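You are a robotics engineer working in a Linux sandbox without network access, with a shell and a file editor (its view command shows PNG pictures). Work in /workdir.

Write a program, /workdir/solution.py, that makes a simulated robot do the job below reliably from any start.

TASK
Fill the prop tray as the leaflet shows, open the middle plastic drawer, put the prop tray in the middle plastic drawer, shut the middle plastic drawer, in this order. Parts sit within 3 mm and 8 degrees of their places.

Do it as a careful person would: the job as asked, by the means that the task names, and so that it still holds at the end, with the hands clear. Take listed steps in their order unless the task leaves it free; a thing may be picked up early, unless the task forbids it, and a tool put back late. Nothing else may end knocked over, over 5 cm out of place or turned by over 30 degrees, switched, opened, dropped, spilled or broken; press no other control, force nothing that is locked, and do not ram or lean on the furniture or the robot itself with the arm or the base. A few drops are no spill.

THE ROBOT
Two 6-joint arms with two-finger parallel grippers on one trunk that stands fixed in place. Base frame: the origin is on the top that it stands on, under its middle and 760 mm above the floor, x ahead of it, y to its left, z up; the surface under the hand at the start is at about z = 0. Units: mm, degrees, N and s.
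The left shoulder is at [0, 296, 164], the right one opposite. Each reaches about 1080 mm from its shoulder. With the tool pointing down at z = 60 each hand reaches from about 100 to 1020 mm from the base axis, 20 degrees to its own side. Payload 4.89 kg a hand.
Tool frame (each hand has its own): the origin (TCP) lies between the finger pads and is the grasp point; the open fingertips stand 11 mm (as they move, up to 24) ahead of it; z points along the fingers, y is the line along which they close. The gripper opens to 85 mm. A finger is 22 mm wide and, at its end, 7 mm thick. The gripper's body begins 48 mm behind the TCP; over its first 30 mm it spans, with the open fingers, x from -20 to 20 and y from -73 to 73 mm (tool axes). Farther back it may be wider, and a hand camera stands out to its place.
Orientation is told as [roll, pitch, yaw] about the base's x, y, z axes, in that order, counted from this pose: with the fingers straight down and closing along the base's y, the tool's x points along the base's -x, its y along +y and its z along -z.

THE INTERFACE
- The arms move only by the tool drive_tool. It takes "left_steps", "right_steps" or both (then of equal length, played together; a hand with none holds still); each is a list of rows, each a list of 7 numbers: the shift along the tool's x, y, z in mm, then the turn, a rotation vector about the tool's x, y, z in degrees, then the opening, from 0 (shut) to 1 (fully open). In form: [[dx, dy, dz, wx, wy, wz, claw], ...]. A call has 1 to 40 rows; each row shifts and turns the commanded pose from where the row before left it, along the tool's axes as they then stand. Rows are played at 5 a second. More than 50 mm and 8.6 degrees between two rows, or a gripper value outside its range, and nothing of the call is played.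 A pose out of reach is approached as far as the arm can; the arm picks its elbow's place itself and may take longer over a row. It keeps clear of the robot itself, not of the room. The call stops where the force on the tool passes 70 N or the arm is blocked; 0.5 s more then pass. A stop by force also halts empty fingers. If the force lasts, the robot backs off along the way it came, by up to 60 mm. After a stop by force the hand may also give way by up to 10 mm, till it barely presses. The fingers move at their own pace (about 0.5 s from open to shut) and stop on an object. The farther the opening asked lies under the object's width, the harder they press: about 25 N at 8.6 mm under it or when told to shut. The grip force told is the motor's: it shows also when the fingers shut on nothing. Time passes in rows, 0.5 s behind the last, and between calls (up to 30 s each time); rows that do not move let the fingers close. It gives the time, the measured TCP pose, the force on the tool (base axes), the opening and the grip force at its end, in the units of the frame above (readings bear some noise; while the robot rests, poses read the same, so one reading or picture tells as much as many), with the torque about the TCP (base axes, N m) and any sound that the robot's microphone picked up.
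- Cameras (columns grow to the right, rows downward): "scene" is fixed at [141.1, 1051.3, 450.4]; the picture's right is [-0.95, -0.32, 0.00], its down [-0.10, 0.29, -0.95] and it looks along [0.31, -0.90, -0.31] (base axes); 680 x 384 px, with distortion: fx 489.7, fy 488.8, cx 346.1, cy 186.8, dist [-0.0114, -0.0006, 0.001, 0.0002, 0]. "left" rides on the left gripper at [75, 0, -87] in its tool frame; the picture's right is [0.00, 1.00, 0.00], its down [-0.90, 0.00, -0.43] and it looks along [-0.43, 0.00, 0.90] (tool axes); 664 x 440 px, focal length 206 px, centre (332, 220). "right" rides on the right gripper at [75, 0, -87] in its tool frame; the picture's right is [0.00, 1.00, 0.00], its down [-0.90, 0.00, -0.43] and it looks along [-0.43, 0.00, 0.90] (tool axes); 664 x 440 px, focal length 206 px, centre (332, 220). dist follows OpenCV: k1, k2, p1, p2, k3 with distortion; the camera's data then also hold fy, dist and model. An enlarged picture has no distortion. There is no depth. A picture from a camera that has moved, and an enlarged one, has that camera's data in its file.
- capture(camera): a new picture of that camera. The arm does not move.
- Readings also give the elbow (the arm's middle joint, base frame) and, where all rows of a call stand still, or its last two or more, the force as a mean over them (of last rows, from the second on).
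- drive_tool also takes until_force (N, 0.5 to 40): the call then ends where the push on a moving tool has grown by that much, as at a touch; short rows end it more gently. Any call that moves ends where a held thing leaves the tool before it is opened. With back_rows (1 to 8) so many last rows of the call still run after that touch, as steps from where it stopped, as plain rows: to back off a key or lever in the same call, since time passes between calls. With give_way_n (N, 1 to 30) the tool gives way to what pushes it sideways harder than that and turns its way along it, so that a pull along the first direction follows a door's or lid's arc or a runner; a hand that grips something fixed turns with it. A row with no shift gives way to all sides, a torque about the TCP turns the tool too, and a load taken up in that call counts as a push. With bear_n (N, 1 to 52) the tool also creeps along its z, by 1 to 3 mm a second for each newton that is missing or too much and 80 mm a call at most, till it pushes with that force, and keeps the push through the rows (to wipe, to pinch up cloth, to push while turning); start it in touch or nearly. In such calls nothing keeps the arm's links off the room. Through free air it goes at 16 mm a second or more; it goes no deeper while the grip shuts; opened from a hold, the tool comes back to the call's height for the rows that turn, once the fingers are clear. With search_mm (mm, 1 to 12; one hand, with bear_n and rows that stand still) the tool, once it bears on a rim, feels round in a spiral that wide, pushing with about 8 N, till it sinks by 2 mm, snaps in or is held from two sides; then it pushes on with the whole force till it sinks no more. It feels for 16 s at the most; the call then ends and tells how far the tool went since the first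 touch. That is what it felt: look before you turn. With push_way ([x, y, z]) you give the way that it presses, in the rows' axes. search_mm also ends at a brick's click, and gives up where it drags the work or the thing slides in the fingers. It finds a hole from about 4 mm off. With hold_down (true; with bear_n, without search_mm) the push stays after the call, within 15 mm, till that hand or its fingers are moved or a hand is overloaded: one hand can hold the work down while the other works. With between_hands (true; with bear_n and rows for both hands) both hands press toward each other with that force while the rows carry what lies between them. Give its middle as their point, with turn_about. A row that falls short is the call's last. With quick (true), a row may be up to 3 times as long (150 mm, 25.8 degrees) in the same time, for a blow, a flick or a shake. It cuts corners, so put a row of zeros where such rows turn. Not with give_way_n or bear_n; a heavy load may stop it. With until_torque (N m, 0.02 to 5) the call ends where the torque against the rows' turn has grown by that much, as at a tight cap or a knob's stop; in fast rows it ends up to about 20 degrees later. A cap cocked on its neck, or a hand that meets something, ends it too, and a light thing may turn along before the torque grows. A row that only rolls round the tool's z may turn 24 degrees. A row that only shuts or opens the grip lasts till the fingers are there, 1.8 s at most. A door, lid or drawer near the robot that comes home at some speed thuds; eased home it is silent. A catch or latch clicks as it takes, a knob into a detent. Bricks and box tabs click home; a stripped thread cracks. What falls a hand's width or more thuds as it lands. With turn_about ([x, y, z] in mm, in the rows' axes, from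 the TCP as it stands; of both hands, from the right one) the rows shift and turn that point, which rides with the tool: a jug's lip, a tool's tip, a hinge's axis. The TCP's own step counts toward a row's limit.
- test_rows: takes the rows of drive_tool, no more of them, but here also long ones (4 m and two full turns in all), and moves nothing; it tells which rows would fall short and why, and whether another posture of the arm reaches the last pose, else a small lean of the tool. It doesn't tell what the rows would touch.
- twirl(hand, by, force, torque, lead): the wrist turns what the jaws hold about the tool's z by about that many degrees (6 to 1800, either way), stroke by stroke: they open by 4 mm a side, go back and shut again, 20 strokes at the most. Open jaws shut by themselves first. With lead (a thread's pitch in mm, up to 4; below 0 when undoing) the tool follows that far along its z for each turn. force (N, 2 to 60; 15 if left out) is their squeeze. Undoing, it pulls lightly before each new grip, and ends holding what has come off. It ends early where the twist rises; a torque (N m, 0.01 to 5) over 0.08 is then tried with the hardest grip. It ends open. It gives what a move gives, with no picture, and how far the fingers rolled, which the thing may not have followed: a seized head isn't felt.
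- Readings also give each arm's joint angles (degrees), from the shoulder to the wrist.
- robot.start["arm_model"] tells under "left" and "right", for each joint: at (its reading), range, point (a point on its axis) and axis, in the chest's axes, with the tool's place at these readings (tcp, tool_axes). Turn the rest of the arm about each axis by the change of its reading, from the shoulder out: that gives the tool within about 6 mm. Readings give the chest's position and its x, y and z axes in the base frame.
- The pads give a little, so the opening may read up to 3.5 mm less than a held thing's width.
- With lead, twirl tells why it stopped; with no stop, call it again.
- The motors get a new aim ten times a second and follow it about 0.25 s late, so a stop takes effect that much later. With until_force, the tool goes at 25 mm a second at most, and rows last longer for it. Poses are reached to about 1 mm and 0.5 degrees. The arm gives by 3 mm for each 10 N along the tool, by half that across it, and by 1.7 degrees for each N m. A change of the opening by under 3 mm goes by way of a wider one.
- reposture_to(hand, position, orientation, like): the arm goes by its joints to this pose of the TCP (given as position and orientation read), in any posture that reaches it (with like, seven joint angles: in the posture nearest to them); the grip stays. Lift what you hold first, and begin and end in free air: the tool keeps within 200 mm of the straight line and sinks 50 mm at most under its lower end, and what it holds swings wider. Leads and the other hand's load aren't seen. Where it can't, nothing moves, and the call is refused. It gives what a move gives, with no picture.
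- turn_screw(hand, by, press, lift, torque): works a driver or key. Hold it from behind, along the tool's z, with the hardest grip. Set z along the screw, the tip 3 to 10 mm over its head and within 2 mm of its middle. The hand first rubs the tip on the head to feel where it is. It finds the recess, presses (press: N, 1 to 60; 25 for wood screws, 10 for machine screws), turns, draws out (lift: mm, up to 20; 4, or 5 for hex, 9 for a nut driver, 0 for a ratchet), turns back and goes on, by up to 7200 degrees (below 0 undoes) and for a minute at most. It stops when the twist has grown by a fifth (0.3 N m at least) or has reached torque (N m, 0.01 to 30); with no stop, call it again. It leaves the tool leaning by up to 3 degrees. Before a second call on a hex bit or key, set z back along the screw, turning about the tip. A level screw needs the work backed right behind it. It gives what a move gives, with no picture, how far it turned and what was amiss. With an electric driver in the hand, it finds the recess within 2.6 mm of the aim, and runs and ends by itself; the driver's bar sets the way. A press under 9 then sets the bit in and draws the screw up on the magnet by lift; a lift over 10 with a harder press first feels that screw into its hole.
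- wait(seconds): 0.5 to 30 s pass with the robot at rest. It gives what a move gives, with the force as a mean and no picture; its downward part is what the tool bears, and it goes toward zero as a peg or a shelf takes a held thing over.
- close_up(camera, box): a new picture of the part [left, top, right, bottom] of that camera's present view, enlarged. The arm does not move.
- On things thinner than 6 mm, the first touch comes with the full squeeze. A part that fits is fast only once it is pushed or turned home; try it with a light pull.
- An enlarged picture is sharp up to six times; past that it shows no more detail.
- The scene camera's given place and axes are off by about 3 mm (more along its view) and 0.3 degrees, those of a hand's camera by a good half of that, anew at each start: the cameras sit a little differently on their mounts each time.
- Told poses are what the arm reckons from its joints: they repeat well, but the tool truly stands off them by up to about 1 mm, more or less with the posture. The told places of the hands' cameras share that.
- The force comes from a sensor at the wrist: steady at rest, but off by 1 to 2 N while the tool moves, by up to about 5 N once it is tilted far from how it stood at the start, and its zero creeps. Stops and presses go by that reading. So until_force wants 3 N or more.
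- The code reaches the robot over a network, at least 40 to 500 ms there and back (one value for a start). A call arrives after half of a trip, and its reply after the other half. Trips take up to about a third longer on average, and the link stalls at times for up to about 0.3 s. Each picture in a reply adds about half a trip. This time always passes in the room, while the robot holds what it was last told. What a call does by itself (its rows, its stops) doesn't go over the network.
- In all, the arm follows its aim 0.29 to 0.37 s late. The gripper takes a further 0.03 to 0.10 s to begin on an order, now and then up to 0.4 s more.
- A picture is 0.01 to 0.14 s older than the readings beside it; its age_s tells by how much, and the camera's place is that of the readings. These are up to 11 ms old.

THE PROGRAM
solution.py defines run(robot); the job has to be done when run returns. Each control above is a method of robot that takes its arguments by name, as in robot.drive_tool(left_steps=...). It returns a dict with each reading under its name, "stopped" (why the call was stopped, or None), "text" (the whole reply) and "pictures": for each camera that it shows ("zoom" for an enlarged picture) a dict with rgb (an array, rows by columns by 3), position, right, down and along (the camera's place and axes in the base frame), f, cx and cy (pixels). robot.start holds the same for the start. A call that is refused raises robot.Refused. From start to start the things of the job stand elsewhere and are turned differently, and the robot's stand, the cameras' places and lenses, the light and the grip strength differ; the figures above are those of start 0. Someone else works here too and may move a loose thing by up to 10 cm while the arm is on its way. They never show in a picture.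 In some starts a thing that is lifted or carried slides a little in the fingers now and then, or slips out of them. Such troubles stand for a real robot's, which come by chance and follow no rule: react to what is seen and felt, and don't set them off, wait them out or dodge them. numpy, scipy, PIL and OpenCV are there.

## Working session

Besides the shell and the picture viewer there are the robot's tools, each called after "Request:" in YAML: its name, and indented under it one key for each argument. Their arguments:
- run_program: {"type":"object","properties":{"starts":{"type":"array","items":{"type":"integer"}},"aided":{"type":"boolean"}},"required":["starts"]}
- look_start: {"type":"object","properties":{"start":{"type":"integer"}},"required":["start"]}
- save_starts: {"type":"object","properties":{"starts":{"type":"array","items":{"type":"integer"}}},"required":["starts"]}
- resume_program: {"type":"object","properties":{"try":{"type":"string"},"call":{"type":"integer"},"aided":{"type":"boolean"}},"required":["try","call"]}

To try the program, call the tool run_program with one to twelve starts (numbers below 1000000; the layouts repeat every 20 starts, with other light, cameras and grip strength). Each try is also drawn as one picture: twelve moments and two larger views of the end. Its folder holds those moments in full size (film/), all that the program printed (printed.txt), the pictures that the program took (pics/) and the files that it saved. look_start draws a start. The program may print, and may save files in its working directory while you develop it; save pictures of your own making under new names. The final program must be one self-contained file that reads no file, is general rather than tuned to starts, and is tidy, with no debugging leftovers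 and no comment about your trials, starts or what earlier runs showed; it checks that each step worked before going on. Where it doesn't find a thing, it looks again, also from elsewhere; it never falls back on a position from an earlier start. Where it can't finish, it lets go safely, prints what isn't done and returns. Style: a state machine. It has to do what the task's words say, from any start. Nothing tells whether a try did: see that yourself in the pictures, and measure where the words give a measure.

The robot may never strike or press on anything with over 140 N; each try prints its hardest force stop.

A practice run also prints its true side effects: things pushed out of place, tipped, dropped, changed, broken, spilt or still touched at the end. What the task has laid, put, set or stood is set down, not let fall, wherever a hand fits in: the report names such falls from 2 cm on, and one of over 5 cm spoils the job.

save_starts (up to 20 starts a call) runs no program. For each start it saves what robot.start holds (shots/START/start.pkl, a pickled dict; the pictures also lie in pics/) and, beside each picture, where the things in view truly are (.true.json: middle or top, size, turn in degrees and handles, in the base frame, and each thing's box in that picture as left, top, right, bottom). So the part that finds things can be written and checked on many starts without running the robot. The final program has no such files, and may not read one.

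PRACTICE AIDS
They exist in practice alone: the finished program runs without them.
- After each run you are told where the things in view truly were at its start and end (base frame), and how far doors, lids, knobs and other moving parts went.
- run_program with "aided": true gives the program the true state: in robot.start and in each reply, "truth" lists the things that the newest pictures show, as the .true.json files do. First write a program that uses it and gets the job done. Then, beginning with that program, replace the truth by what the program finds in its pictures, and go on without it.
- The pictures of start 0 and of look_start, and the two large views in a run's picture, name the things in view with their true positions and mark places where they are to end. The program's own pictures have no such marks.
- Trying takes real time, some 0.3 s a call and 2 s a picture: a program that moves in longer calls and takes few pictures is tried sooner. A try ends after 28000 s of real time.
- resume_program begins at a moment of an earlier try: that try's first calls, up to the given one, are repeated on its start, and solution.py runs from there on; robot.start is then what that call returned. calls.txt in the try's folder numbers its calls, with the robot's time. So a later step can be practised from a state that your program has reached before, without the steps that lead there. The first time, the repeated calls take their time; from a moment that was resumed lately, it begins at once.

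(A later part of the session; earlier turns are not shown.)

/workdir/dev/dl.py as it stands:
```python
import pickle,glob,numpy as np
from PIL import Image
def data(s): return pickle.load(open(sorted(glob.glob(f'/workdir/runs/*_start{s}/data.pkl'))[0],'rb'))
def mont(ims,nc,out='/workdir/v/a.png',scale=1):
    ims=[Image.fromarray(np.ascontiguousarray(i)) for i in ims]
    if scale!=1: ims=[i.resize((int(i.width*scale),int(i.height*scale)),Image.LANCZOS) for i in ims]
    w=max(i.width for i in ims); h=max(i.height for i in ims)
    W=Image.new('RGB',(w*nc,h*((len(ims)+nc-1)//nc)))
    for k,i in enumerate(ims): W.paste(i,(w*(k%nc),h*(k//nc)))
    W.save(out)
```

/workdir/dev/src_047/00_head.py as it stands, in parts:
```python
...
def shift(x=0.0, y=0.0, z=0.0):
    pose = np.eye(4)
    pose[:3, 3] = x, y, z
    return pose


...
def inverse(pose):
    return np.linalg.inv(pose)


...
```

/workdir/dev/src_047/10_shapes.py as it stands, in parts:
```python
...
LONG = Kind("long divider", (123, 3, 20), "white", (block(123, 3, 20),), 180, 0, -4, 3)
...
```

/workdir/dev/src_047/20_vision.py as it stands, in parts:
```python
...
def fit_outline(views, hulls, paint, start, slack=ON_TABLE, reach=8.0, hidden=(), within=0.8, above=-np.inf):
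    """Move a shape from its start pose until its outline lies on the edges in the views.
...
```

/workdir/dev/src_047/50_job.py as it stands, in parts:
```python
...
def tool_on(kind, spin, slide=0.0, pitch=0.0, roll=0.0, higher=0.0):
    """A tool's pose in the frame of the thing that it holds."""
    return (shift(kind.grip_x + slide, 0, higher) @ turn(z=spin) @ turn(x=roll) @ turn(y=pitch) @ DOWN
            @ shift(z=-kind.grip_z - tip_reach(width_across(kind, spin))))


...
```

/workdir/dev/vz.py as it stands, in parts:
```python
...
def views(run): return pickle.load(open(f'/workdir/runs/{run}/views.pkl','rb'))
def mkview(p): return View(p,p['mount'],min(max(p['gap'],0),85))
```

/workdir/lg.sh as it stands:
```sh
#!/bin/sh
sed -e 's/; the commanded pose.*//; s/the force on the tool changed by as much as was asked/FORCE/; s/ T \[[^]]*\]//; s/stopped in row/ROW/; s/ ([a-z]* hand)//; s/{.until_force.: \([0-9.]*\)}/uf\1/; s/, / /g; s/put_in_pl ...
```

```bash
cd /workdir && ./lg.sh 048_start70 230 | grep -v '^     off' | sed -n 180,222p | sed 's/experiment\///; s/\/spoiled//'; echo; ./lg.sh 048_start72 230 | grep -v '^     off' | sed -n 40,90p | sed 's/experiment\///; s/\/spoiled//'
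```

```text
   stray [(1.01 3 np.float64(321.7) np.float64(45.0) np.float64(5.5))]
   state PICK
   grasp short divider right 134 False 30 [322.  45.   6.] [20.  0. 23.]
#122 215.7 pick/bring/travel r n7  [325.8 64.2 100.3] [-0.2 0.2 77.8] F [0.0 0.5 0.4] gap 85.2 0.0 
#123 pic pick/sight
   sight [0.04 0.18 0.04 0.94]
#124 217.6 pick r n4  [325.5 64.4 89.5] [0.1 -0.1 77.8] F [0.1 -0.2 0.4] gap 30.0 0.0 
#125 220.8 pick/touch_down r n12 uf6 [325.7 64.8 30.6] [0.1 -0.1 77.8] F [0.2 0.4 0.6] gap 30.0 0.1 
#126 223.1 pick/touch_down r n8 {'bear_n': 4.0} [325.6 65.1 27.6] [0.0 -0.1 77.8] F [-0.4 0.0 3.5] gap 30.0 0.1 
#127 224.0 pick r n1  [325.9 64.0 27.5] [0.0 -0.1 78.3] F [0.2 0.0 0.4] gap 30.0 0.0 
#128 225.4 pick/grip r n2  [326.2 64.1 28.3] [0.0 -0.1 78.3] F [0.4 -0.2 2.8] gap 20.0 35.6 
#129 226.7 pick r n3  [324.8 64.6 39.2] [0.0 0.0 78.3] F [0.1 -0.5 0.1] gap 20.0 36.1 
#130 228.5 pick r n5  [325.3 64.7 109.2] [0.0 0.0 78.3] F [0.6 0.2 -2.1] gap 20.0 35.8 
   state HAND_OVER
#131 233.1 hand_over/travel r n19  [419.6 -16.4 165.5] [44.7 -0.2 0.3] F [1.9 0.0 0.7] gap 20.0 35.8 
#132 234.6 hand_over/grip l n2  [380.0 429.8 400.3] [0.0 0.0 0.0] F [-0.3 -0.6 -0.1] gap 24.4 0.0 
#133 241.8 hand_over/travel l n32  [371.3 70.6 220.9] [44.9 0.0 179.9] F [-1.1 -0.2 0.7] gap 24.4 0.0 
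#134 245.7 hand_over l n16 uf5 [371.6 15.2 164.6] [44.8 0.0 179.9] F [-1.2 0.0 0.4] gap 24.4 0.2 
#135 247.1 hand_over/grip l n2  [371.6 15.3 164.6] [44.9 0.0 179.9] F [-1.0 -0.3 0.4] gap 2.8 31.1 
#136 248.4 hand_over/grip r n2  [419.5 -16.3 165.5] [44.7 -0.2 0.3] F [2.3 0.1 0.9] gap 32.0 0.0 
#137 251.2 hand_over r n10  [419.6 -80.1 229.3] [44.8 -0.2 0.3] F [1.9 0.0 0.9] gap 32.0 0.1 
#138 254.6 hand_over/park/travel r n13  [400.6 -379.3 400.5] [0.1 -0.1 0.1] F [0.2 0.1 0.1] gap 32.0 0.1 
   state SET_ASIDE
#139 257.6 set_aside/travel l n11  [131.6 60.1 105.9] [-0.1 0.0 -180.0] F [-0.4 -0.9 -0.2] gap 2.8 30.7 
#140 260.4 set_aside/come_down/feel_to l n10 uf5.0 [131.3 59.6 60.0] [0.0 0.0 -180.0] F [-0.3 -0.8 0.1] gap 2.8 31.3 
#141 266.2 set_aside/set_down l n28 uf3 [131.6 59.2 32.3] [0.0 0.0 -180.0] F [-0.2 -0.6 0.3] gap 2.8 30.5 ROW 25: FORCE
#142 267.1 set_aside/set_down l n1  [131.3 60.0 33.2] [0.0 0.0 -180.0] F [-0.4 -0.3 -0.5] gap 2.8 30.9 
   set [-0.31  0.    6.84]
#143 268.6 set_aside/set_down/let_go/grip l n2  [131.3 59.9 33.1] [0.0 0.0 -180.0] F [-0.2 -0.1 -0.4] gap 12.0 0.1 
#144 271.0 set_aside/set_down/let_go l n8  [131.1 60.0 82.5] [0.0 0.0 -180.0] F [-0.4 -0.8 -0.9] gap 12.0 0.0 
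   state PICK
   grasp short divider left 5 True 23 [160.  60.  10.] [-0.  0. 20.]
#145 273.3 pick/bring/grip l n2  [131.3 59.9 83.7] [0.0 0.0 -180.0] F [-0.3 -0.4 -0.7] gap 85.2 0.1 
#146 274.9 pick/bring/travel l n4  [160.5 60.5 99.4] [0.0 0.0 -180.0] F [-0.5 -0.8 -0.4] gap 85.2 0.1 
#147 pic pick/sight
   sight [-0.24  0.13  0.03  0.97]
#148 276.7 pick l n4  [160.7 60.1 90.0] [0.0 0.0 -180.0] F [-0.4 -0.5 -0.3] gap 23.2 0.0 
#149 279.8 pick/feel_to l n12 uf5.0 [160.5 60.0 30.4] [0.0 0.0 -180.0] F [-0.1 -0.7 -0.2] gap 23.2 0.0 
#150 281.2 pick/grip l n2  [160.5 60.0 30.4] [0.0 0.0 -180.0] F [-0.4 -0.3 -0.2] gap 2.8 30.5 
#151 282.3 pick l n2  [160.5 59.9 42.1] [0.0 0.0 -180.0] F [-0.2 -0.4 -0.7] gap 2.8 31.0 
#152 284.1 pick l n5  [160.3 60.2 109.9] [0.0 0.0 -180.0] F [0.0 -0.5 -0.5] gap 2.8 30.5 
   state PLACE
#153 287.5 put l n13  [293.7 -60.4 160.5] [0.3 -0.2 -100.8] F [-0.2 -0.2 -0.5] gap 2.8 30.2 

#29 53.8 inspect/go_over_tray/bring/grip r n2  [234.4 -58.2 199.6] [-0.3 0.0 47.8] F [0.3 -0.2 -0.6] gap 85.1 0.1 
#30 55.3 inspect/go_over_tray/bring/travel r n4  [234.1 -58.3 160.4] [0.2 -0.1 47.8] F [-0.2 0.3 0.8] gap 85.1 0.2 
#31 pic inspect/locate_tray ('long divider' [236.0 -59.0 23.0] -130.0 9)
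   tray [ 0.91 -2.17 -0.02  1.    1.  ]
   state SEARCH
#32 57.1 search/hover/bring_camera/bring/travel r n5  [297.3 -71.0 199.9] [0.2 -0.1 47.8] F [-0.4 0.1 -0.3] gap 85.1 0.1 
#33 pic search
#34 59.4 search/hover/bring_camera/bring/travel r n7  [338.0 43.0 199.4] [0.2 -0.1 47.8] F [-0.2 -0.5 -0.1] gap 85.1 0.0 
#35 pic search
#36 61.7 search/hover/bring_camera/bring/travel r n7  [219.4 21.5 200.2] [0.1 0.2 47.8] F [0.5 0.0 -0.6] gap 85.1 0.0 
#37 pic search
   rack [ 2.03 -1.96  0.78  0.4 ]
   stray [(0.99 20 np.float64(226.8) np.float64(-68.0) np.float64(21.1))]
   state PICK
   grasp long divider right 5 True 23 [227. -68.  21.] [-0.  0. 20.]
#38 67.5 pick/bring/travel r n7  [217.1 -76.3 100.5] [-1.0 -8.5 49.5] F [-0.4 1.0 0.6] gap 85.1 0.2 
#39 pic pick/sight
   sight [ 1.37 -0.47  0.11  0.83]
#40 69.2 pick r n4  [220.0 -74.1 90.5] [-1.1 -8.5 49.6] F [-0.1 0.4 0.5] gap 22.9 0.0 
#41 71.8 pick/feel_to r n10 uf5.0 [225.6 -68.9 41.3] [-1.1 -8.5 49.6] F [-0.1 0.5 0.2] gap 22.9 0.0 
#42 73.5 pick/grip r n2  [225.6 -68.8 41.3] [-1.6 -8.4 49.6] F [0.1 0.6 0.3] gap 2.9 20.8 
#43 74.8 pick r n3  [225.1 -69.3 53.5] [-1.6 -8.4 49.6] F [-0.1 0.8 -0.1] gap 2.9 21.1 
#44 76.3 pick r n4  [219.1 -75.0 110.1] [-1.6 -8.6 49.6] F [0.0 0.7 -0.8] gap 2.9 21.1 
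   state PLACE
#45 78.0 put r n5  [232.2 -57.4 160.1] [-0.2 0.0 47.8] F [0.5 -0.2 -0.5] gap 2.9 21.0 
#46 pic put/locate_tray ('long divider' [240.0 -49.0 140.0] -132.0 1)
   tray [-0.11 -0.03 -0.02  1.    0.96]
#47 79.9 put r n5  [250.6 -78.5 96.4] [-0.1 0.1 47.8] F [0.5 0.1 0.5] gap 2.9 21.0 
#48 pic put/tool_in_part ('long divider' [258.0 -70.0 76.0] -132.0 0)
   held long divider [-1.86  0.2   0.    0.   -0.   -0.12  0.78  0.37]
#49 81.3 put/slot_in/come_down/feel_to r n3 uf5.0 [252.6 -77.4 83.0] [-0.3 -3.1 47.9] F [-0.5 0.5 0.5] gap 2.9 21.2 
#50 82.6 put/slot_in/come_down/feel_to r n3 uf5.0 [252.6 -77.2 70.6] [-0.3 -3.0 47.9] F [-0.1 0.0 0.4] gap 2.9 21.4 
#51 83.7 put/slot_in/feel_to r n2 uf10 [252.9 -76.9 62.1] [-0.3 -3.0 47.9] F [-0.6 0.1 -0.2] gap 2.9 21.0 
#52 85.4 put/slot_in r n5 uf4 [252.5 -77.3 52.2] [-0.3 -3.0 47.9] F [-0.4 0.0 0.7] gap 2.9 20.8 
#53 86.5 put/slot_in r n2  [251.5 -78.0 52.2] [-0.3 -3.0 47.9] F [0.1 0.4 0.2] gap 2.9 21.3 
#54 87.5 put/slot_in r n2  [250.6 -78.6 52.1] [-0.3 -3.0 47.9] F [0.5 0.4 0.2] gap 2.9 20.4 
#55 89.5 put/slot_in/feel_to r n5 uf5 [250.6 -78.9 47.8] [-0.3 -3.5 47.9] F [0.1 0.4 0.5] gap 2.9 21.0 ROW 5: FORCE
PLACE: ROW 5: FORCE
   state RECOVER
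#56 92.4 recover r n11  [247.7 -81.3 109.8] [-0.2 -3.1 47.9] F [-0.3 0.1 -1.0] gap 2.9 21.1 
   state SET_ASIDE
#57 94.6 set_aside/travel r n7  [340.0 46.1 104.3] [0.3 0.6 49.8] F [0.1 0.1 -0.5] gap 2.9 20.9 
#58 97.1 set_aside/come_down/feel_to r n9 uf5.0 [339.5 45.2 59.7] [0.3 0.7 49.8] F [0.3 0.5 0.4] gap 2.9 20.6 
#59 103.0 set_aside/set_down r n28 uf3 [339.6 45.7 30.6] [-0.2 0.7 49.8] F [-0.1 -0.5 1.1] gap 2.9 21.1 ROW 27: FORCE
#60 103.8 set_aside/set_down r n1  [338.8 45.0 31.6] [-0.2 0.8 49.8] F [-0.4 0.1 0.2] gap 2.9 21.3 
   set [-1.12 -0.51  5.46]
#61 105.1 set_aside/set_down/let_go/grip r n2  [338.8 45.0 31.7] [-0.2 0.8 49.8] F [0.1 -0.2 -0.4] gap 12.1 0.1 
#62 107.4 set_aside/set_down/let_go r n8  [339.2 45.4 81.6] [-0.2 0.7 49.8] F [0.7 0.1 -0.9] gap 12.1 0.1 
   state PICK
   grasp long divider right 3 True 23 [340.  45.  10.] [-0.  0. 20.]
#63 109.3 pick/bring/grip r n2  [339.1 45.4 81.4] [-0.2 0.8 49.8] F [0.6 -0.3 -0.8] gap 85.1 0.0 
```

```bash
cd /workdir && ./lg.sh 048_start72 230 | grep -E "held|tool_in_part|sight|depth" | head -40; cat sv.py; cat dev/vz.py
```

```text
#19 pic experiment/pick/sight
   sight [-1.57 -0.2   0.04  1.  ]
#39 pic experiment/pick/sight
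   sight [ 1.37 -0.47  0.11  0.83]
#48 pic experiment/put/tool_in_part ('long divider' [258.0 -70.0 76.0] -132.0 0)
   held long divider [-1.86  0.2   0.    0.   -0.   -0.12  0.78  0.37]
#65 pic experiment/pick/sight ('long divider' [346.0 53.0 10.0] -130.0 0)
   sight [-0.    2.    0.25  0.92]
#74 pic experiment/put/tool_in_part ('long divider' [258.0 -71.0 76.0] -132.0 0)
   held long divider [-0.65  0.14  0.    0.    0.   -0.07  0.8   0.38]
#91 pic experiment/pick/sight ('prop tray' [204.0 -91.0 28.0] -132.0 0) ('long divider' [346.0 52.0 10.0] -130.0 0)
   sight [-2.96  1.12 -0.24  0.92]
#100 pic experiment/put/tool_in_part ('long divider' [260.0 -70.0 76.0] -132.0 0)
   held long divider [-6.49 -0.06  0.   -0.    0.    0.02  0.71  0.41]
#117 pic experiment/pick/sight ('long divider' [348.0 53.0 10.0] -130.0 0)
   sight [-3.29  0.37  0.09  0.89]
#126 pic experiment/put/tool_in_part ('long divider' [261.0 -68.0 76.0] -132.0 0)
   held long divider [-2.12  0.26  0.    0.    0.   -0.12  0.73  0.38]
#143 pic experiment/pick/sight ('prop tray' [204.0 -90.0 28.0] -132.0 0) ('long divider' [349.0 56.0 10.0] -130.0 0)
   sight [-1.68  1.38  0.46  0.89]
#152 pic experiment/put/tool_in_part ('long divider' [262.0 -66.0 76.0] -132.0 0)
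   held long divider [-2.33  0.19 -0.    0.    0.   -0.12  0.72  0.37]
   depth 6.6 0
#179 pic experiment/pick/sight
   sight [ 0.72 -0.4  -0.    0.98]
#188 pic experiment/put/tool_in_part ('long divider' [252.0 -78.0 76.0] -132.0 0)
   held long divider [ 0.22  0.18  0.   -0.    0.   -0.12  1.    0.36]
   depth 0.82 0
#203 pic experiment/pick/sight
   sight [ 0.72  2.7  -0.17  0.99]
#212 pic experiment/put/tool_in_part ('long divider' [207.0 -41.0 76.0] -132.0 0)
   held long divider [-0.75 -0.15  0.   -0.   -0.    0.06  1.    0.36]
   depth -0.4 0
#227 pic experiment/pick/sight
   sight [0.16 3.09 0.01 1.  ]
#247 pic experiment/pick/sight
   sight [-1.01 -0.74 -0.06  0.99]
#256 pic experiment/put/tool_in_part ('short divider' [136.0 -118.0 76.0] -132.0 0)
   held short divider [ 1.46 -0.05  0.    0.   -0.    0.01  1.    0.31]
   depth -0.1 0
# sv.py ncols run:n,n,... | run:/who/
exec(open('/workdir/dev/dl.py').read())
import sys,cv2
ims=[]
for a in sys.argv[2:]:
    r,k=a.split(':'); P=pickle.load(open(f'/workdir/runs/{r}/views.pkl','rb'))
    for n in ([int(x) for x in k.split(',')] if k[0].isdigit() else [n for n in P if k in P[n]['who']]):
        im=np.array(P[n]['rgb']).astype(np.uint8).copy(); cv2.putText(im,f'{r} #{n}',(5,430),0,.6,(0,255,0),1); ims.append(im)
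mont(ims,int(sys.argv[1]),scale=min(1,3/int(sys.argv[1])))
import glob as _g
for _f in sorted(_g.glob('/workdir/src/*.py')): exec(compile(open(_f).read(),_f,'exec'))
exec(open('/workdir/dev/dl.py').read())
np.set_printoptions(precision=2,suppress=True,linewidth=220)
def draw(view,items,img=None):
    img=(view.rgb*255).astype(np.uint8).copy() if img is None else img
    for hulls,pose in items:
        pts,_=outline(view,hulls,pose,1.0)
        for u,v in np.round(view.project(pts)).astype(int):
            if 0<=u<img.shape[1] and 0<=v<img.shape[0]: img[v,u]=(0,255,255)
    return img
def tpose(t,z=None): return flat(*t['centre'][:2],t['yaw'],t['centre'][2] if z is None else z)
def six(T): return np.r_[T[:3,3],rotation_of(T)]
STARTS=sorted({int(f.split('start')[1].split('/')[0]) for f in _g.glob('/workdir/runs/*_start*/data.pkl')})
def drawfit(view,hulls,paint,pose,reach=4,img=None,tol=1.2):
    img=(view.rgb*255).astype(np.uint8).copy() if img is None else img
    pts,n=outline(view,hulls,pose,1.5); px=view.project(pts); k=view.sample(view.open,px)>.99
    if not k.any(): return img
    o,ok=find_edges(view,paint,px[k],n[k],reach)
    for (u,v),a,b in zip(px[k],o,ok): cv2.circle(img,(int(round(u)),int(round(v))),1,(255,0,255) if not b else (0,255,0) if abs(a)<tol else (255,0,0) if a>0 else (0,128,255),-1)
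    return img
def mounts(D): return {h:fit_mount(D[h+'_fing1']).pose for h in HANDS}
KINDS={'carrot':CARROT,'eggplant':EGGPLANT,'lemon':LEMON,'pod':POD,'pepper':PEPPER,'bar':BAR}
def cabpose(T):
    d=[t for t in T if t['name']=='middle plastic drawer'][0]; i=[t for t in T if t['name']=='middle plastic drawer inside']
    v=np.array(d['centre'][:2])-d['handles'][0][:2]
    return flat(*d['handles'][0][:2],np.degrees(np.arctan2(v[1],v[0])))
def shot_truth(s):
    import json
    out=[]
    for f in _g.glob(f'/workdir/shots/{s%20}/pics/*.true.json'):
        j=json.load(open(f)); j=j['things'] if isinstance(j,dict) else j
        for t in j:
            t.pop('box',None)
            if t not in out: out.append(t)
    return out
def views(run): return pickle.load(open(f'/workdir/runs/{run}/views.pkl','rb'))
def mkview(p): return View(p,p['mount'],min(max(p['gap'],0),85))
```

```bash
cd /workdir && cat src/20_vision.py
```

```text
# ---------------------------------------------------------------- pictures

MOUNT = shift(75, 0, -87.5) @ turn(y=-25.5) @ turn(z=90)  # a hand camera in its tool's frame
LENS_F, LENS_CENTRE = 206.0, np.array([332.0, 220.0])


def between(values, low, high):
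    return (values > low) & (values < high)


class View:
    """A picture from a hand camera; `mount` is where that camera truly sits on the tool."""

    def __init__(self, picture, mount=MOUNT, gap=FULL_GAP):
        told = shift(*picture["position"])
        told[:3, :3] = np.column_stack([picture["right"], picture["down"], picture["along"]])
        self.tool = told @ inverse(MOUNT)
        self.pose = self.tool @ mount
        self.f = picture["f"]
        self.centre = np.array([picture["cx"], picture["cy"]]) - 0.5
        self.rgb = cv2.GaussianBlur(np.asarray(picture["rgb"], np.float32) / 255, (0, 0), 0.8)
        self.shape = self.rgb.shape[:2]
        self.tint = self.rgb - 0.9 * self.rgb.mean(axis=2, keepdims=True)
        red, _, blue = cv2.split(self.rgb)
        self.shades = {"redness": np.log(red + 0.08), "blueness": np.log(blue + 0.08), "coolness": 2 * (blue - red)}
        self.open = ~self._gripper_mask(gap)
        self._paints = self._classify()

    def project(self, points):
        local = apply(inverse(self.pose), points)
        return self.centre + self.f * local[..., :2] / np.maximum(local[..., 2:], 1.0)

    def lift(self, pixels, z):
        """Where the rays of these pixels meet the level z."""
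        slopes = (np.asarray(pixels, float) - self.centre) / self.f
        rays = slopes @ self.pose[:3, :2].T + self.pose[:3, 2]
        return self.pose[:3, 3] + rays * (z - self.pose[2, 3]) / np.minimum(rays[..., 2:], -1e-3)

    def sample(self, image, pixels):
        """Values of an image at an (n, m, 2) or (n, 2) array of pixels; zero outside it."""
        grid = np.asarray(pixels, np.float32)
        if grid.ndim == 2:
            return ndimage.map_coordinates(np.asarray(image, np.float32), grid.T[::-1], order=1)
        return cv2.remap(np.asarray(image, np.float32), grid, None, cv2.INTER_LINEAR)

    def cover(self, hulls, pose=np.eye(4), grow=0):
        """The pixels that these convex pieces cover."""
        mask = np.zeros(self.shape, np.uint8)
        for hull in hulls:
            corners = np.clip(self.project(apply(pose, hull)), -2e4, 2e4)
            polygon = cv2.convexHull(np.round(corners).astype(np.int32))
            cv2.fillConvexPoly(mask, polygon, 1)
            if grow:
                cv2.polylines(mask, [polygon], True, 1, 2 * int(grow) + 1)
        return mask > 0

    def paint(self, name):
        return self._paints[name]

    def _gripper_mask(self, gap):
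        tip, half = tip_reach(gap), gap / 2
        back = np.vstack([box((-8, 8), (half, half + 13), (tip - 7,)), box((-12, 12), (half, half + 16), (tip - 38,))])
        links = np.vstack([box((-20, 20), (half, half + 34), (tip - 39,)), box((-20, 20), (8, 75), (-70,))])
        pieces = [*finger_pads(gap), back, links, back * (1, -1, 1), links * (1, -1, 1),
                  box((-20, 25), (-40, 40), (-54, -70))]
        return self.cover(pieces, self.tool, 2 + self.f / 150)

    def _classify(self):
        """Colour classes, judged against the table top nearby, since light and cameras differ."""
        hue, sat, val = cv2.split(cv2.cvtColor(self.rgb, cv2.COLOR_RGB2HSV))
        hue = wrap(hue - 140) + 140
        plain = between(hue, 28.5, 40) & between(sat, 0.5, 0.86) & (val > 0.25) & self.open
        d_hue, d_sat, d_val = (hue - self._local_mean(hue, plain, 33.5), sat - self._local_mean(sat, plain, 0.68),
                               val / self._local_mean(val, plain, 0.67))
        d_hue = np.where((val > 0.97) & (d_hue > 0), np.maximum(d_hue - 4, 0), d_hue)
        green = between(hue, 62, 175) & (sat > 0.3) & (val > 0.06)
        orange = between(d_hue, -20, -4.5) & (sat > 0.76) & (d_val > 0.4)
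        table = between(d_hue, -6.5, 6) & (d_sat > -0.2) & (d_val > 0.25) & ~orange
        return {
            "table": table,
            "thing": ~table,
            "carrot": orange | green,
            "red": between(hue, -18, 13) & (sat > 0.55) & (d_val > 0.25),
            "yellow": between(d_hue, 5, 28) & (sat > 0.8) & (d_val > 0.45),
            "lid": between(d_hue, 2.5, 70) & between(sat, 0.25, 0.8) & ((d_val > 1.06) | between(d_hue, 7, 35)),
            "blue": between(hue, 195, 224) & (sat > 0.55) & (d_val > 0.12),
            "violet": between(hue, 226, 300) & (sat > 0.3) & (val > 0.04),
            "slate": (d_val < 0.92) & ((sat < 0.36) | (between(hue, 160, 226) & (sat < 0.55))),
            "pale": (d_sat < -0.14) & (d_val > 0.5),
            "wood": (d_sat < -0.14) & (d_val > 0.5) & (sat > 0.22),
            "white": (sat < 0.3) & (d_val > 0.62),
            "finger": (sat * d_val < 0.42) & (d_val < 0.75),
        }

    def _local_mean(self, channel, where, usual):
        def spread(image):
            return cv2.GaussianBlur(cv2.resize(image, (83, 55), interpolation=cv2.INTER_AREA), (0, 0), self.f / 50)
        weight = where.astype(np.float32)
        typical = np.median(channel[where]) if where.sum() > 500 else usual
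        mean = (spread(channel * weight) + 0.02 * typical) / (spread(weight) + 0.02)
        return cv2.resize(mean.astype(np.float32), self.shape[::-1])


# ---------------------------------------------------------------- fitting outlines

@dataclass
class Fit:
    pose: np.ndarray
    support: float  # the share of the visible outline that lies on an edge in the pictures
    seen: float     # the share of the outline that is visible


def outline(view, hulls, pose, spacing=2.0):
    """Points on the outline of convex pieces, with the outward normals in the picture."""
    polygons, found = [], []
    for hull in hulls:
        points = apply(pose, hull)
        pixels = view.project(points)
        order = cv2.convexHull(pixels.astype(np.float32), returnPoints=False).ravel()
        points, pixels = points[order], pixels[order]
        sides = np.roll(pixels, -1, axis=0) - pixels
        spans = np.linalg.norm(sides, axis=1) + 1e-9
        normals = sides[:, ::-1] * (1, -1) / spans[:, None]
        ends = np.cumsum(spans)
        step = max(spacing * view.f / length(points.mean(0) - view.pose[:3, 3]), 1.5, ends[-1] / 600)
        marks = np.arange(step / 2, ends[-1], step)
        side = np.searchsorted(ends, marks)
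        share = 1 - (ends[side] - marks) / spans[side]
        found.append((points[side] + share[:, None] * (np.roll(points, -1, axis=0) - points)[side], normals[side]))
        polygons.append((normals, np.sum(normals * pixels, axis=1)))
    kept = []
    for index, (points, normals) in enumerate(found):
        beside = view.project(points) + 0.3 * normals
        free = np.ones(len(points), bool)
        for walls, offsets in polygons[:index] + polygons[index + 1:]:
            free &= (beside @ walls.T - offsets).max(axis=1, initial=-1) > 0
        kept.append((points[free], normals[free]))
    return np.vstack([k[0] for k in kept]), np.vstack([k[1] for k in kept])


def peak_of(curves):
    """Where each row has its highest point, finer than a sample."""
    rows = np.arange(len(curves))
    best = 1 + np.argmax(curves[:, 1:-1], axis=1)
    before, at, after = (curves[rows, best + k] for k in (-1, 0, 1))
    return best + np.clip(0.5 * (after - before) / np.maximum(2 * at - before - after, 1e-9), -0.5, 0.5)


def find_edges(view, paint, pixels, normals, reach):
    """How far along each normal the paint ends, in pixels, and whether it does so within reach."""
    steps = np.arange(-np.ceil(reach) - 5, np.ceil(reach) + 5.1, 0.5)
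    lines = pixels[:, None] + steps[:, None] * normals[:, None]
    rows = np.arange(len(pixels))
    nearness = np.clip(1 - 0.4 * (steps / reach) ** 2, 0, None) * (np.abs(steps) < reach + 1)
    if paint in view.shades:
        fall = -ndimage.gaussian_filter1d(view.sample(view.shades[paint], lines), 1.2, axis=1, order=1)
        return steps[0] + peak_of(fall * nearness) / 2, (fall * nearness).max(axis=1) > 0.008
    fall = -ndimage.gaussian_filter1d(view.sample(view.paint(paint), lines), 4, axis=1, order=1, mode="nearest")
    rough = np.argmax(fall * nearness, axis=1)
    change = np.linalg.norm(ndimage.gaussian_filter1d(view.sample(view.tint, lines), 1.2, axis=1, order=1), axis=2)
    window = np.exp(-((steps - steps[rough][:, None]) / 3.5) ** 4)
    return steps[0] + peak_of(change * window) / 2, fall[rows, rough] > 0.05


ON_TABLE = (30, 30, 0, 0, 0, 30)  # how far a pose may be off: along, then about its own x, y and z


def fit_outline(views, hulls, paint, start, slack=ON_TABLE, reach=8.0, hidden=(), within=0.8, above=-np.inf):
    """Move a shape from its start pose until its outline lies on the edges in the views.

    Left out are the parts that the `hidden` hulls cover and those lower than `above` in the shape's frame.
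    """
    scale = np.array(slack, float) * (1, 1, 1, *np.radians([1, 1, 1]))
    usable = [view.open & ~view.cover(hidden, grow=2) for view in views]
    pose, total, support, seen = start, np.zeros(6), 0.0, 0.0
    for span in np.geomspace(reach, 1.5 * within, 5).repeat(2):
        slopes, misses, weights, good, visible, count = [], [], [], 0, 0, 0
        for view, mask in zip(views, usable):
            points, normals = outline(view, hulls, pose)
            pixels = view.project(points)
            count += len(points)
            keep = np.minimum(view.sample(mask, pixels - 4 * normals), view.sample(mask, pixels + 4 * normals)) > 0.99
            keep &= apply(inverse(pose), points)[:, 2] > above
            if not keep.any():
                continue
            points, normals, pixels = points[keep], normals[keep], pixels[keep]
            local = apply(inverse(view.pose), points)
            grain = np.maximum(local[:, 2], 20) / view.f
            offsets, found = find_edges(view, paint, pixels, normals, max(span / np.median(grain), 2.5))
            found &= view.sample(mask, pixels + (offsets[:, None] + 2) * normals) > 0.99
            outward = np.column_stack([normals, -np.sum(normals * local[:, :2], axis=1) / (grain * view.f)])
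            outward = outward @ view.pose[:3, :3].T @ pose[:3, :3]
            miss = offsets * grain
            slopes.append(np.hstack([outward, np.cross(apply(inverse(pose), points), outward)]) * scale)
            misses.append(miss)
            weights.append(found / (1 + (miss / np.maximum(span / 3, 0.7 * grain)) ** 2) ** 2 / (0.3 + grain ** 2))
            good += np.sum(found & (np.abs(miss) < np.maximum(within, 1.2 * grain)))
            visible += len(points)
        if visible < 8:
            return Fit(pose, 0.0, 0.0)
        slopes, misses, weights = np.vstack(slopes), np.hstack(misses), np.hstack(weights)
        step = np.linalg.solve((slopes.T * weights) @ slopes + np.eye(6), (slopes.T * weights) @ misses - total)
        total += step
        pose = pose @ shift(*(step * scale)[:3]) @ turn(*np.degrees(step * scale)[3:])
        support, seen = good / visible, visible / count
    return Fit(pose, float(support), float(seen))


FINGER_BOX = [202, 190, 462, 362]  # the part of a hand camera's view that shows the open fingers


def fit_mount(picture):
    """Where a camera truly sits on its tool, from a picture of the open fingers."""
    view = View(picture)
    backs = [box((-8, 16), (side * 49, side * 70), (-2, -30)) for side in (-1, 1)]
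    view.open = ~view.cover(backs, view.tool)
    view.open[int(view.project(apply(view.tool, (0, 0, -18)))[1]):] = False
    fit = fit_outline([view], finger_pads(FULL_GAP), "finger", view.tool, (3, 3, 3, 0, 0, 0.3), 5, within=0.3)
    return Fit(inverse(fit.pose) @ view.pose, fit.support, fit.seen)
```

```bash
cd /workdir && cat src/25_find.py; cat dev/replay.py
```

```text
# ---------------------------------------------------------------- finding things

def mesh(xs, ys):
    return box(xs, ys, (0,)).reshape(len(xs), len(ys), 3)


CELL = 5.0
GRID = mesh(np.arange(40, 1100, CELL), np.arange(-900, 900, CELL))  # the table top


def chart(views, paint, z, grid):
    """A map from above: where the point at height z shows the paint in every view that sees it."""
    shown, seen = np.ones(grid.shape[:2], np.float32), np.zeros(grid.shape[:2], bool)
    for view in views:
        pixels = view.project(grid + z * UP)
        visible = view.sample(view.open, pixels) > 0.99
        shown = np.where(visible, np.minimum(shown, view.sample(view.paint(paint), pixels)), shown)
        seen |= visible
    return np.where(seen, shown, np.float32(0.5))


def frame(xs, ys, z, count=5):
    """Points round a level rectangle."""
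    return np.vstack([box(np.linspace(*xs, count), ys, (z,)), box(xs, np.linspace(*ys, count)[1:-1], (z,))])


def scan(views, paint, inside, outside, yaws, grid=GRID, least=0.3):
    """Poses that put the inside points on the paint and the outside points off it, the likeliest first."""
    probes = [(point, 1 / len(inside)) for point in inside] + [(point, -1 / len(outside)) for point in outside]
    rim, cell, (rows, columns) = 90, length(grid[1, 0] - grid[0, 0]), grid.shape[:2]
    charts = {z: np.pad(chart(views, paint, z, grid), rim) for z in {point[2] for point, _ in probes}}
    found = []
    for yaw in yaws:
        score, spin = np.zeros((rows, columns), np.float32), turn(z=yaw)
        for point, weight in probes:
            i, j = np.round(apply(spin, point)[:2] / cell).astype(int) + rim
            score += weight * charts[point[2]][i:i + rows, j:j + columns]
        best = np.unravel_index(score.argmax(), score.shape)
        found.append((score[best], flat(*grid[best][:2], yaw)))
    return [pose for score, pose in sorted(found, key=lambda item: -item[0]) if score > least]


def best_fit(views, hulls, paint, starts, least, **options):
    """The pose that fits best from any of the starts, or None if its support is under `least`."""
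    fits = [fit_outline(views, hulls, paint, start, **options) for start in starts]
    fits = [fit for fit in fits if fit.support >= least and fit.seen > 0.12]
    return max(fits, key=lambda fit: fit.support).pose if fits else None


def find_cabinet(views):
    inside = box((35, 120), (-122, -60, 0, 60, 122), (40, 160, 270))
    outside = np.vstack([box((-5,), np.linspace(-120, 120, 7), (30,)), box((20,), (-150, 150), (30, 160, 270)),
                         box((70, 120), (-155, 155), (30, 270))])
    starts = scan(views, "white", inside, outside, range(-110, 111, 5))[:3]
    return best_fit(views, CABINET_BODY, "white", starts, 0.35, reach=25)


def find_leaflet(views):
    inside = np.vstack([box((z * 153 / 259,), np.linspace(-200, 200, 7), (z,)) for z in (10, 110, 245)])
    outside = np.vstack([box((z * 153 / 259,), (-235, 235), (z,)) for z in (10, 110, 245)]
                        + [box((-20,), np.linspace(-200, 200, 5), (10, 110))])
    starts = scan(views, "white", inside, outside, range(-90, 91, 5))[:3]
    return best_fit(views, LEAFLET_SHEET, "white", starts, 0.3, reach=25, within=3)


def find_rack(views):
    inside = box(np.linspace(-56, 56, 5), np.linspace(-56, 56, 6), (12,))
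    starts = scan(views, "wood", inside, frame((-82, 82), (-78, 78), 12), range(0, 180, 6))[:4]
    return best_fit(views, RACK_BODY, "wood", starts, 0.4, reach=12)


def spine_contrast(views, tray):
    """How plainly the tray's off-centre spine shows where this pose has it."""
    strip = apply(tray, box(np.arange(13, 34), (-75, -65, -55, -45, 45, 55, 65, 75), (22,))).reshape(21, 8, 3)
    total = 0.0
    for view in views:
        pixels = view.project(strip)
        if view.sample(view.open, pixels).min() > 0.99:
            total += np.median(view.sample(view.shades["blueness"], pixels), axis=1).std()
    return total


def fit_tray(views, start, hidden=(), slack=ON_TABLE):
    """Fit the tray's rim; the foot of its wall is lost in shadow."""
    return fit_outline(views, TRAY_BODY, "coolness", start, slack, 12, hidden, above=TRAY_RIM - 1)


def find_tray(views, known=None):
    """The tray on the table.  Its outline is the same after a half turn: the spine or the known pose decides."""
    starts = scan(views, "thing", frame((-98, 98), (-80, 80), 15, 7), frame((-122, 122), (-104, 104), 15),
                  range(0, 180, 6))[:3]
    tray = best_fit(views, TRAY_BODY, "slate", starts, 0.5, reach=15)
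    if tray is None:
        return None
    both = (tray, tray @ turn(z=180))
    if known is None:
        whole = [view for view in views if view.sample(view.open, view.project(apply(tray, TRAY_BODY[0]))).min() > 0.99]
        return max(both, key=lambda pose: spine_contrast(whole or views, pose))
    return max(both, key=lambda pose: pose[:3, 0] @ known[:3, 0])


def top_face(kind):
    return (kind.points[kind.points[:, 2] > 0],)


def fit_part(views, kind, start, slack=ON_TABLE, reach=8.0, hidden=()):
    """Fit a divider's bright top face, or a toy's outline; its shadowed foot counts only if little else shows."""
    if kind in STRIPS:
        return fit_outline(views, top_face(kind), "blueness", start, slack, reach, hidden, 0.6)
    if kind is POD:
        fits = [fit_outline(views, kind.hulls, paint, start, (*slack[:5], 0), reach, hidden, 1.2)
                for paint in ("lid", "blueness")]
        return max(fits, key=lambda fit: fit.support)
    fit = fit_outline(views, kind.hulls, kind.paint, start, slack, reach, hidden, 1.2, 4 - kind.size[2] / 2)
    return fit if fit.seen > 0.1 else fit_outline(views, kind.hulls, kind.paint, start, slack, reach, hidden, 2)


def overlap(view, kind, pose, patch, hidden):
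    """How well a pose explains a patch of paint, from 0 to 1; the blurred edge does not count."""
    cover = view.cover(kind.hulls, pose) & view.open & ~hidden
    core, halo = ndimage.binary_erosion(cover, iterations=2), ndimage.binary_dilation(cover)
    return (core & patch).sum() / max(core.sum(), 1) * (halo & patch).sum() / patch.sum()


def find_toys(views, kind, screens):
    """The poses of the toys of a kind that lie on the table; `screens` are hulls that hide or mimic them."""
    found, height = [], kind.size[2] / 2
    for view in views:
        hidden = view.cover(screens, grow=1)
        paint = ndimage.binary_fill_holes(ndimage.binary_closing(view.paint(kind.paint))) & view.open & ~hidden
        _, labels, stats, _ = cv2.connectedComponentsWithStats(paint.astype(np.uint8))
        for label in np.flatnonzero(stats[1:, cv2.CC_STAT_AREA] >= 20) + 1:
            patch = labels == label
            spots = view.lift(np.argwhere(patch)[:, ::-1], height + kind.points[:, 2].mean())[:, :2]
            middle, area = spots.mean(axis=0), cv2.contourArea(cv2.convexHull(spots.astype(np.float32)))
            if not 0.25 < area / (kind.size[0] * kind.size[1]) < 2.5 or length(middle) > 1100:
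                continue
            axis = np.linalg.eigh(np.cov(spots.T))[1][:, 1]
            for extra in {360: (0, 180), 180: (0, 60, 120), 1: (0,)}[kind.period]:
                start = flat(*middle, np.degrees(np.arctan2(axis[1], axis[0])) + extra, height)
                fit = fit_part([view], kind, start, reach=14, hidden=screens)
                merit = fit.support * overlap(view, kind, fit.pose, patch, hidden)
                if merit > 0.5:
                    steepness = (view.pose[2, 3] - height) / apart(view.pose, fit.pose)
                    found.append((merit * steepness * min(fit.seen, 0.5), fit.pose))
    poses = []
    for _, pose in sorted(found, key=lambda item: -item[0]):
        if all(apart(pose, other) > 35 for other in poses):
            poses.append(pose)
    return poses


def fit_divider(views, kind, start, slack=(3, 3, 0, 0, 0, 2), reach=4.0, hidden=()):
    """Fit a divider that stands on edge, beginning at the brightest line near the start."""
    lines = apply(start, box(np.linspace(-0.4, 0.4, 15) * kind.size[0], np.arange(-24, 25) * reach / 12, (10,)))
    profile = sum(np.median(view.sample(view.shades["blueness"], view.project(lines.reshape(15, -1, 3))), axis=0) for view in views)
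    ridge = -ndimage.gaussian_filter1d(profile, 15 / reach, order=2)[12:-12]
    return fit_part(views, kind, start @ shift(y=(ridge.argmax() - 12) * reach / 12), slack, reach, hidden)


def find_dividers(view, rack):
    """The kinds and poses of the dividers that stand in the rack."""
    found = []
    for y in (-45, 0, 45):
        for kind in (LONG, SHORT):
            fit = fit_divider([view], kind, rack @ shift(0, y, 22), reach=6)
            if fit.support > 0.8 and fit.seen > 0.7:
                found.append((kind, fit.pose))
                break
    return found


def find_stray(views, kind, spot, screens, others):
    """The form and pose of a part near a spot, or None.  It may lie on, behind or beside the hulls of `others`."""
    grid, found = mesh(*(np.arange(at - 170, at + 170, 1.5) for at in spot[:2])), []
    for view in views:
        shown = ndimage.binary_dilation(view.paint(kind.paint), iterations=8)
        view.open &= ~view.cover(screens, grow=1) & (shown | ~view.cover(others, grow=1))
    for form, floor in itertools.product({kind, TOPPLED.get(kind, kind)}, (0, TRAY_FLOOR, RACK_TOP, TRAY_RIM, 32)):
        face = top_face(form)[0] if form in STRIPS else form.points
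        middle, (x, y, _) = floor + form.size[2] / 2, np.array(form.size) / 2
        z = middle + face[:, 2].mean()
        inside = box(np.linspace(3 - x, x - 3, 12), {-y // 2 + 1, 0, y // 2}, (z,))
        outside = frame((-x - 4, x + 4), (-y - 4, y + 4), z, 6)
        poses = scan(views, form.paint, inside, outside, range(0, min(form.period, 180), 2), grid, 0.1)
        starts = poses[:2]
        for pose in poses:
            if all(abs(wrap(askew(pose, start), 180)) > 25 for start in starts):
                starts.append(pose)
        for pose, extra in itertools.product(starts, range(0, form.period, 180)):
            level = fit_part(views, form, pose @ flat(0, 0, extra, middle), reach=min(2 * y, 10))
            free = fit_part(views, form, level.pose, (30, 30, 10, 15 * (form in STRIPS), 10, 30), min(2 * y, 8))
            found += [(fit.support * min(1, fit.seen + 0.5) + bonus, form, fit.pose)
                      for fit, bonus in ((level, 0.06), (free, 0))]
    merit, form, pose = max(found, key=lambda item: item[0], default=(0, None, None))
    print("   stray", [(round(m, 2), f.size[2], *np.round(p[:3, 3], 1)) for m, f, p in sorted(found, key=lambda item: -item[0])[:1]])
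    return (form, shift(z=max(0, form.size[2] / 2 - pose[2, 3])) @ pose) if merit > 0.6 else None


exec(open('/workdir/dev/fake.py').read())
import re
def job_at(run,n):
    """an offline Job as it stood at call n of a run"""
    s=int(run.split('start')[1]); j=Job(Fake(s)); V=views(run)
    ks=[k for k in V if k<=n]; p=V[ks[-1]]
    c=j.scene; c.cabinet,c.leaflet,c.tray=p['cabinet'],p['leaflet'],p['tray']; j.place=LEAFLET[p['place'] or 0]
    c.views=[mkview(V[k]) for k in ks if V[k]['who'].split('/')[-1]=='survey' and V[k]['f']<210][-4:]; c.rack=find_rack(c.views); c.filled={LEAFLET[i]:np.eye(4) for i in p.get('filled') or []}
    R=dict(j.rig.reading)
    for l in open(f'/workdir/runs/{run}/log.txt'):
        m=re.match(r'#(\d+) \S+ \S+ ([lr]) n\d+ (\{.*?\})? *(\[.*?\]) (\[.*?\]).*gap (\S+)',l)
        if m and int(m[1])<=n:
            h={'l':'left','r':'right'}[m[2]]; R[h+'_position']=eval(m[4]); R[h+'_orientation']=eval(m[5]); R[h+'_finger_gap']=float(m[6]); j.hand=h
    j.rig.reading=R; j.rig.aim={h:j.rig.pose(h) for h in HANDS}
    return j,V
def why(room,pose):
    po=room.arm.posture(pose)
    if po is None: return 'out of reach'
    (arm,travel),hand=po,moved(pose,room.hand); body=np.vstack([hand,arm+(0,0,0,5)])
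    return dict(travel=round(travel),other=round(spacing(body,room.other_arm)-20),self=round(min(spacing(hand,arm[6:]),spacing(arm[:6],arm[14:]))),low=round((arm[:6,2]-arm[:6,3]).min()-CLUTTER_TOP),solids=[round(s.spacing(body)) for s in room.solids])
```

```bash
cd /workdir && cat dev/wrap.py | head -70; cat > /tmp/t1.py <<'E'
exec(open('/workdir/dev/vz.py').read())
V=views('048_start72')
for n in (48,74,100,126,152,188,212):
    v=mkview(V[n]); tool=tool_on(LONG,0); thing=v.tool@inverse(tool)
    out=[]
    for x in (0,-8,8,-16,16):
        fit=fit_outline([v],LONG.hulls,"redness",thing@shift(x),(10,0.3,0,0,0,0.3),5,within=0.6)
        out.append((x,round((inverse(thing)@fit.pose)[0,3],1),round(fit.support,2),round(fit.seen,2)))
    print(n,out)
E
python3 /tmp/t1.py | sed 's/np.float64//g'; python3 sv.py 3 048_start72:48,74,212
```

```text
# ================= development wrapper
import sys as _sys, pickle as _pickle, traceback as _tb, time as _time
class _Spy:
    def __init__(s, robot):
        s._r = robot; s.start = robot.start; s.Refused = robot.Refused; s.n = 0; s.pics = {}; s.last = robot.start; s.truth = {}
    def __getattr__(s, name):
        f = getattr(s._r, name)
        def call(**kw):
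            r = f(**kw); s.n += 1
            who = '/'.join(x.name for x in _tb.extract_stack()[:-1] if x.name not in ('_run_module_as_main','_run_code','rest','look','run','_run','<module>','follow','move','call'))[-60:]
            if 'left_position' in r: s.last = r
            if name == 'drive_tool':
                for h in HANDS:
                    if h + '_steps' in kw:
                        print(f"#{s.n} {r['time_s']} {who} {h[0]} n{len(kw[h+'_steps'])}", {k: v for k, v in kw.items() if 'steps' not in k} or '', r[h+'_position'], r[h+'_orientation'], 'F', r[h+'_contact_force'], 'T', r[h+'_wrist_torque'], 'gap', r[h+'_finger_gap'], r[h+'_grasp_force'], r['stopped'] or '', *[f'{k}:{v}' for k, v in r.items() if 'sound' in k or 'heard' in k], file=_log)
            for k, p in r.get('pictures', {}).items():
                s.pics[s.n] = dict(p, who=who, hand=kw.get('camera'), gap=s.last.get(kw.get('camera', '') + '_finger_gap'), truth=r.get('truth'), mount=getattr(s.job.rig.mount.get(kw.get('camera')),'pose',None), tray=s.job.scene.tray, cabinet=s.job.scene.cabinet, leaflet=s.job.scene.leaflet, rack=s.job.scene.rack, stock={k.name:list(v) for k,v in s.job.scene.stock.items()}, spares=list(s.job.scene.spares), filled=[LEAFLET.index(q) for q in s.job.scene.filled], place=s.job.place and LEAFLET.index(s.job.place), tool=s.job.grasp and s.job.grasp.tool)
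                new = [t for t in r.get('truth') or [] if str(t) not in s.truth and 'inside' not in t['name']]
                for t in new: s.truth[str(t)] = 1
                print(f"#{s.n} pic {who}", *[(t['name'], t['centre'], t.get('yaw', t.get('now')), t.get('tilt')) for t in new], file=_log)
            return r
        return call
class _Tee:
    def write(s, t):
        _log.write(t)
        s.buf = getattr(s, 'buf', '') + t
        if s.buf.endswith('\n'):
            if not s.buf.startswith('  '): _out.write(s.buf[:200].rstrip() + '\n')
            s.buf = ''
    def flush(s): pass
def run(robot):
    global _log, _out
    _log = open('log.txt', 'w'); _out = _sys.stdout; _sys.stdout = _Tee()
    np.set_printoptions(precision=2, suppress=True, linewidth=200)
    spy = _Spy(robot); spy.job = Job(spy); t0 = _time.process_time()
    try:
        globals().get('experiment', Job.run)(spy.job)
    except Exception:
        _tb.print_exc(file=_log); _out.write("CRASH " + repr(_sys.exc_info()[1])[:150])
    print('  cpu', _time.process_time() - t0)
    _sys.stdout = _out; _log.close(); _pickle.dump(spy.pics, open('views.pkl', 'wb'))
48 [(0, (-2.1), 0.8, 0.38), (-8, (-7.1), 0.76, 0.41), (8, (12.1), 1.0, 0.3), (-16, (-16.0), 0.71, 0.45), (16, (12.1), 1.0, 0.29)]
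74 [(0, (-2.2), 0.78, 0.38), (-8, (-7.3), 0.78, 0.41), (8, (10.9), 0.97, 0.31), (-16, (-16.0), 0.73, 0.45), (16, (10.9), 0.97, 0.31)]
100 [(0, (-6.9), 0.73, 0.41), (-8, (-6.9), 0.73, 0.41), (8, (13.1), 1.0, 0.28), (-16, (-16.0), 0.69, 0.45), (16, (13.1), 1.0, 0.28)]
126 [(0, (-2.2), 0.73, 0.38), (-8, (-7.0), 0.69, 0.41), (8, (5.9), 0.76, 0.35), (-16, (-16.0), 0.65, 0.45), (16, (15.4), 1.0, 0.26)]
152 [(0, (-0.7), 0.65, 0.37), (-8, (-6.9), 0.73, 0.41), (8, (7.2), 0.71, 0.33), (-16, (-16.0), 0.65, 0.45), (16, (16.7), 1.0, 0.26)]
188 [(0, (0.1), 1.0, 0.36), (-8, (-6.8), 0.96, 0.41), (8, (0.1), 1.0, 0.36), (-16, (-16.0), 0.88, 0.45), (16, (8.0), 0.94, 0.32)]
212 [(0, (-0.1), 1.0, 0.36), (-8, (-5.9), 0.91, 0.4), (8, (-0.0), 1.0, 0.36), (-16, (-16.0), 0.82, 0.44), (16, (4.1), 0.97, 0.35)]
```

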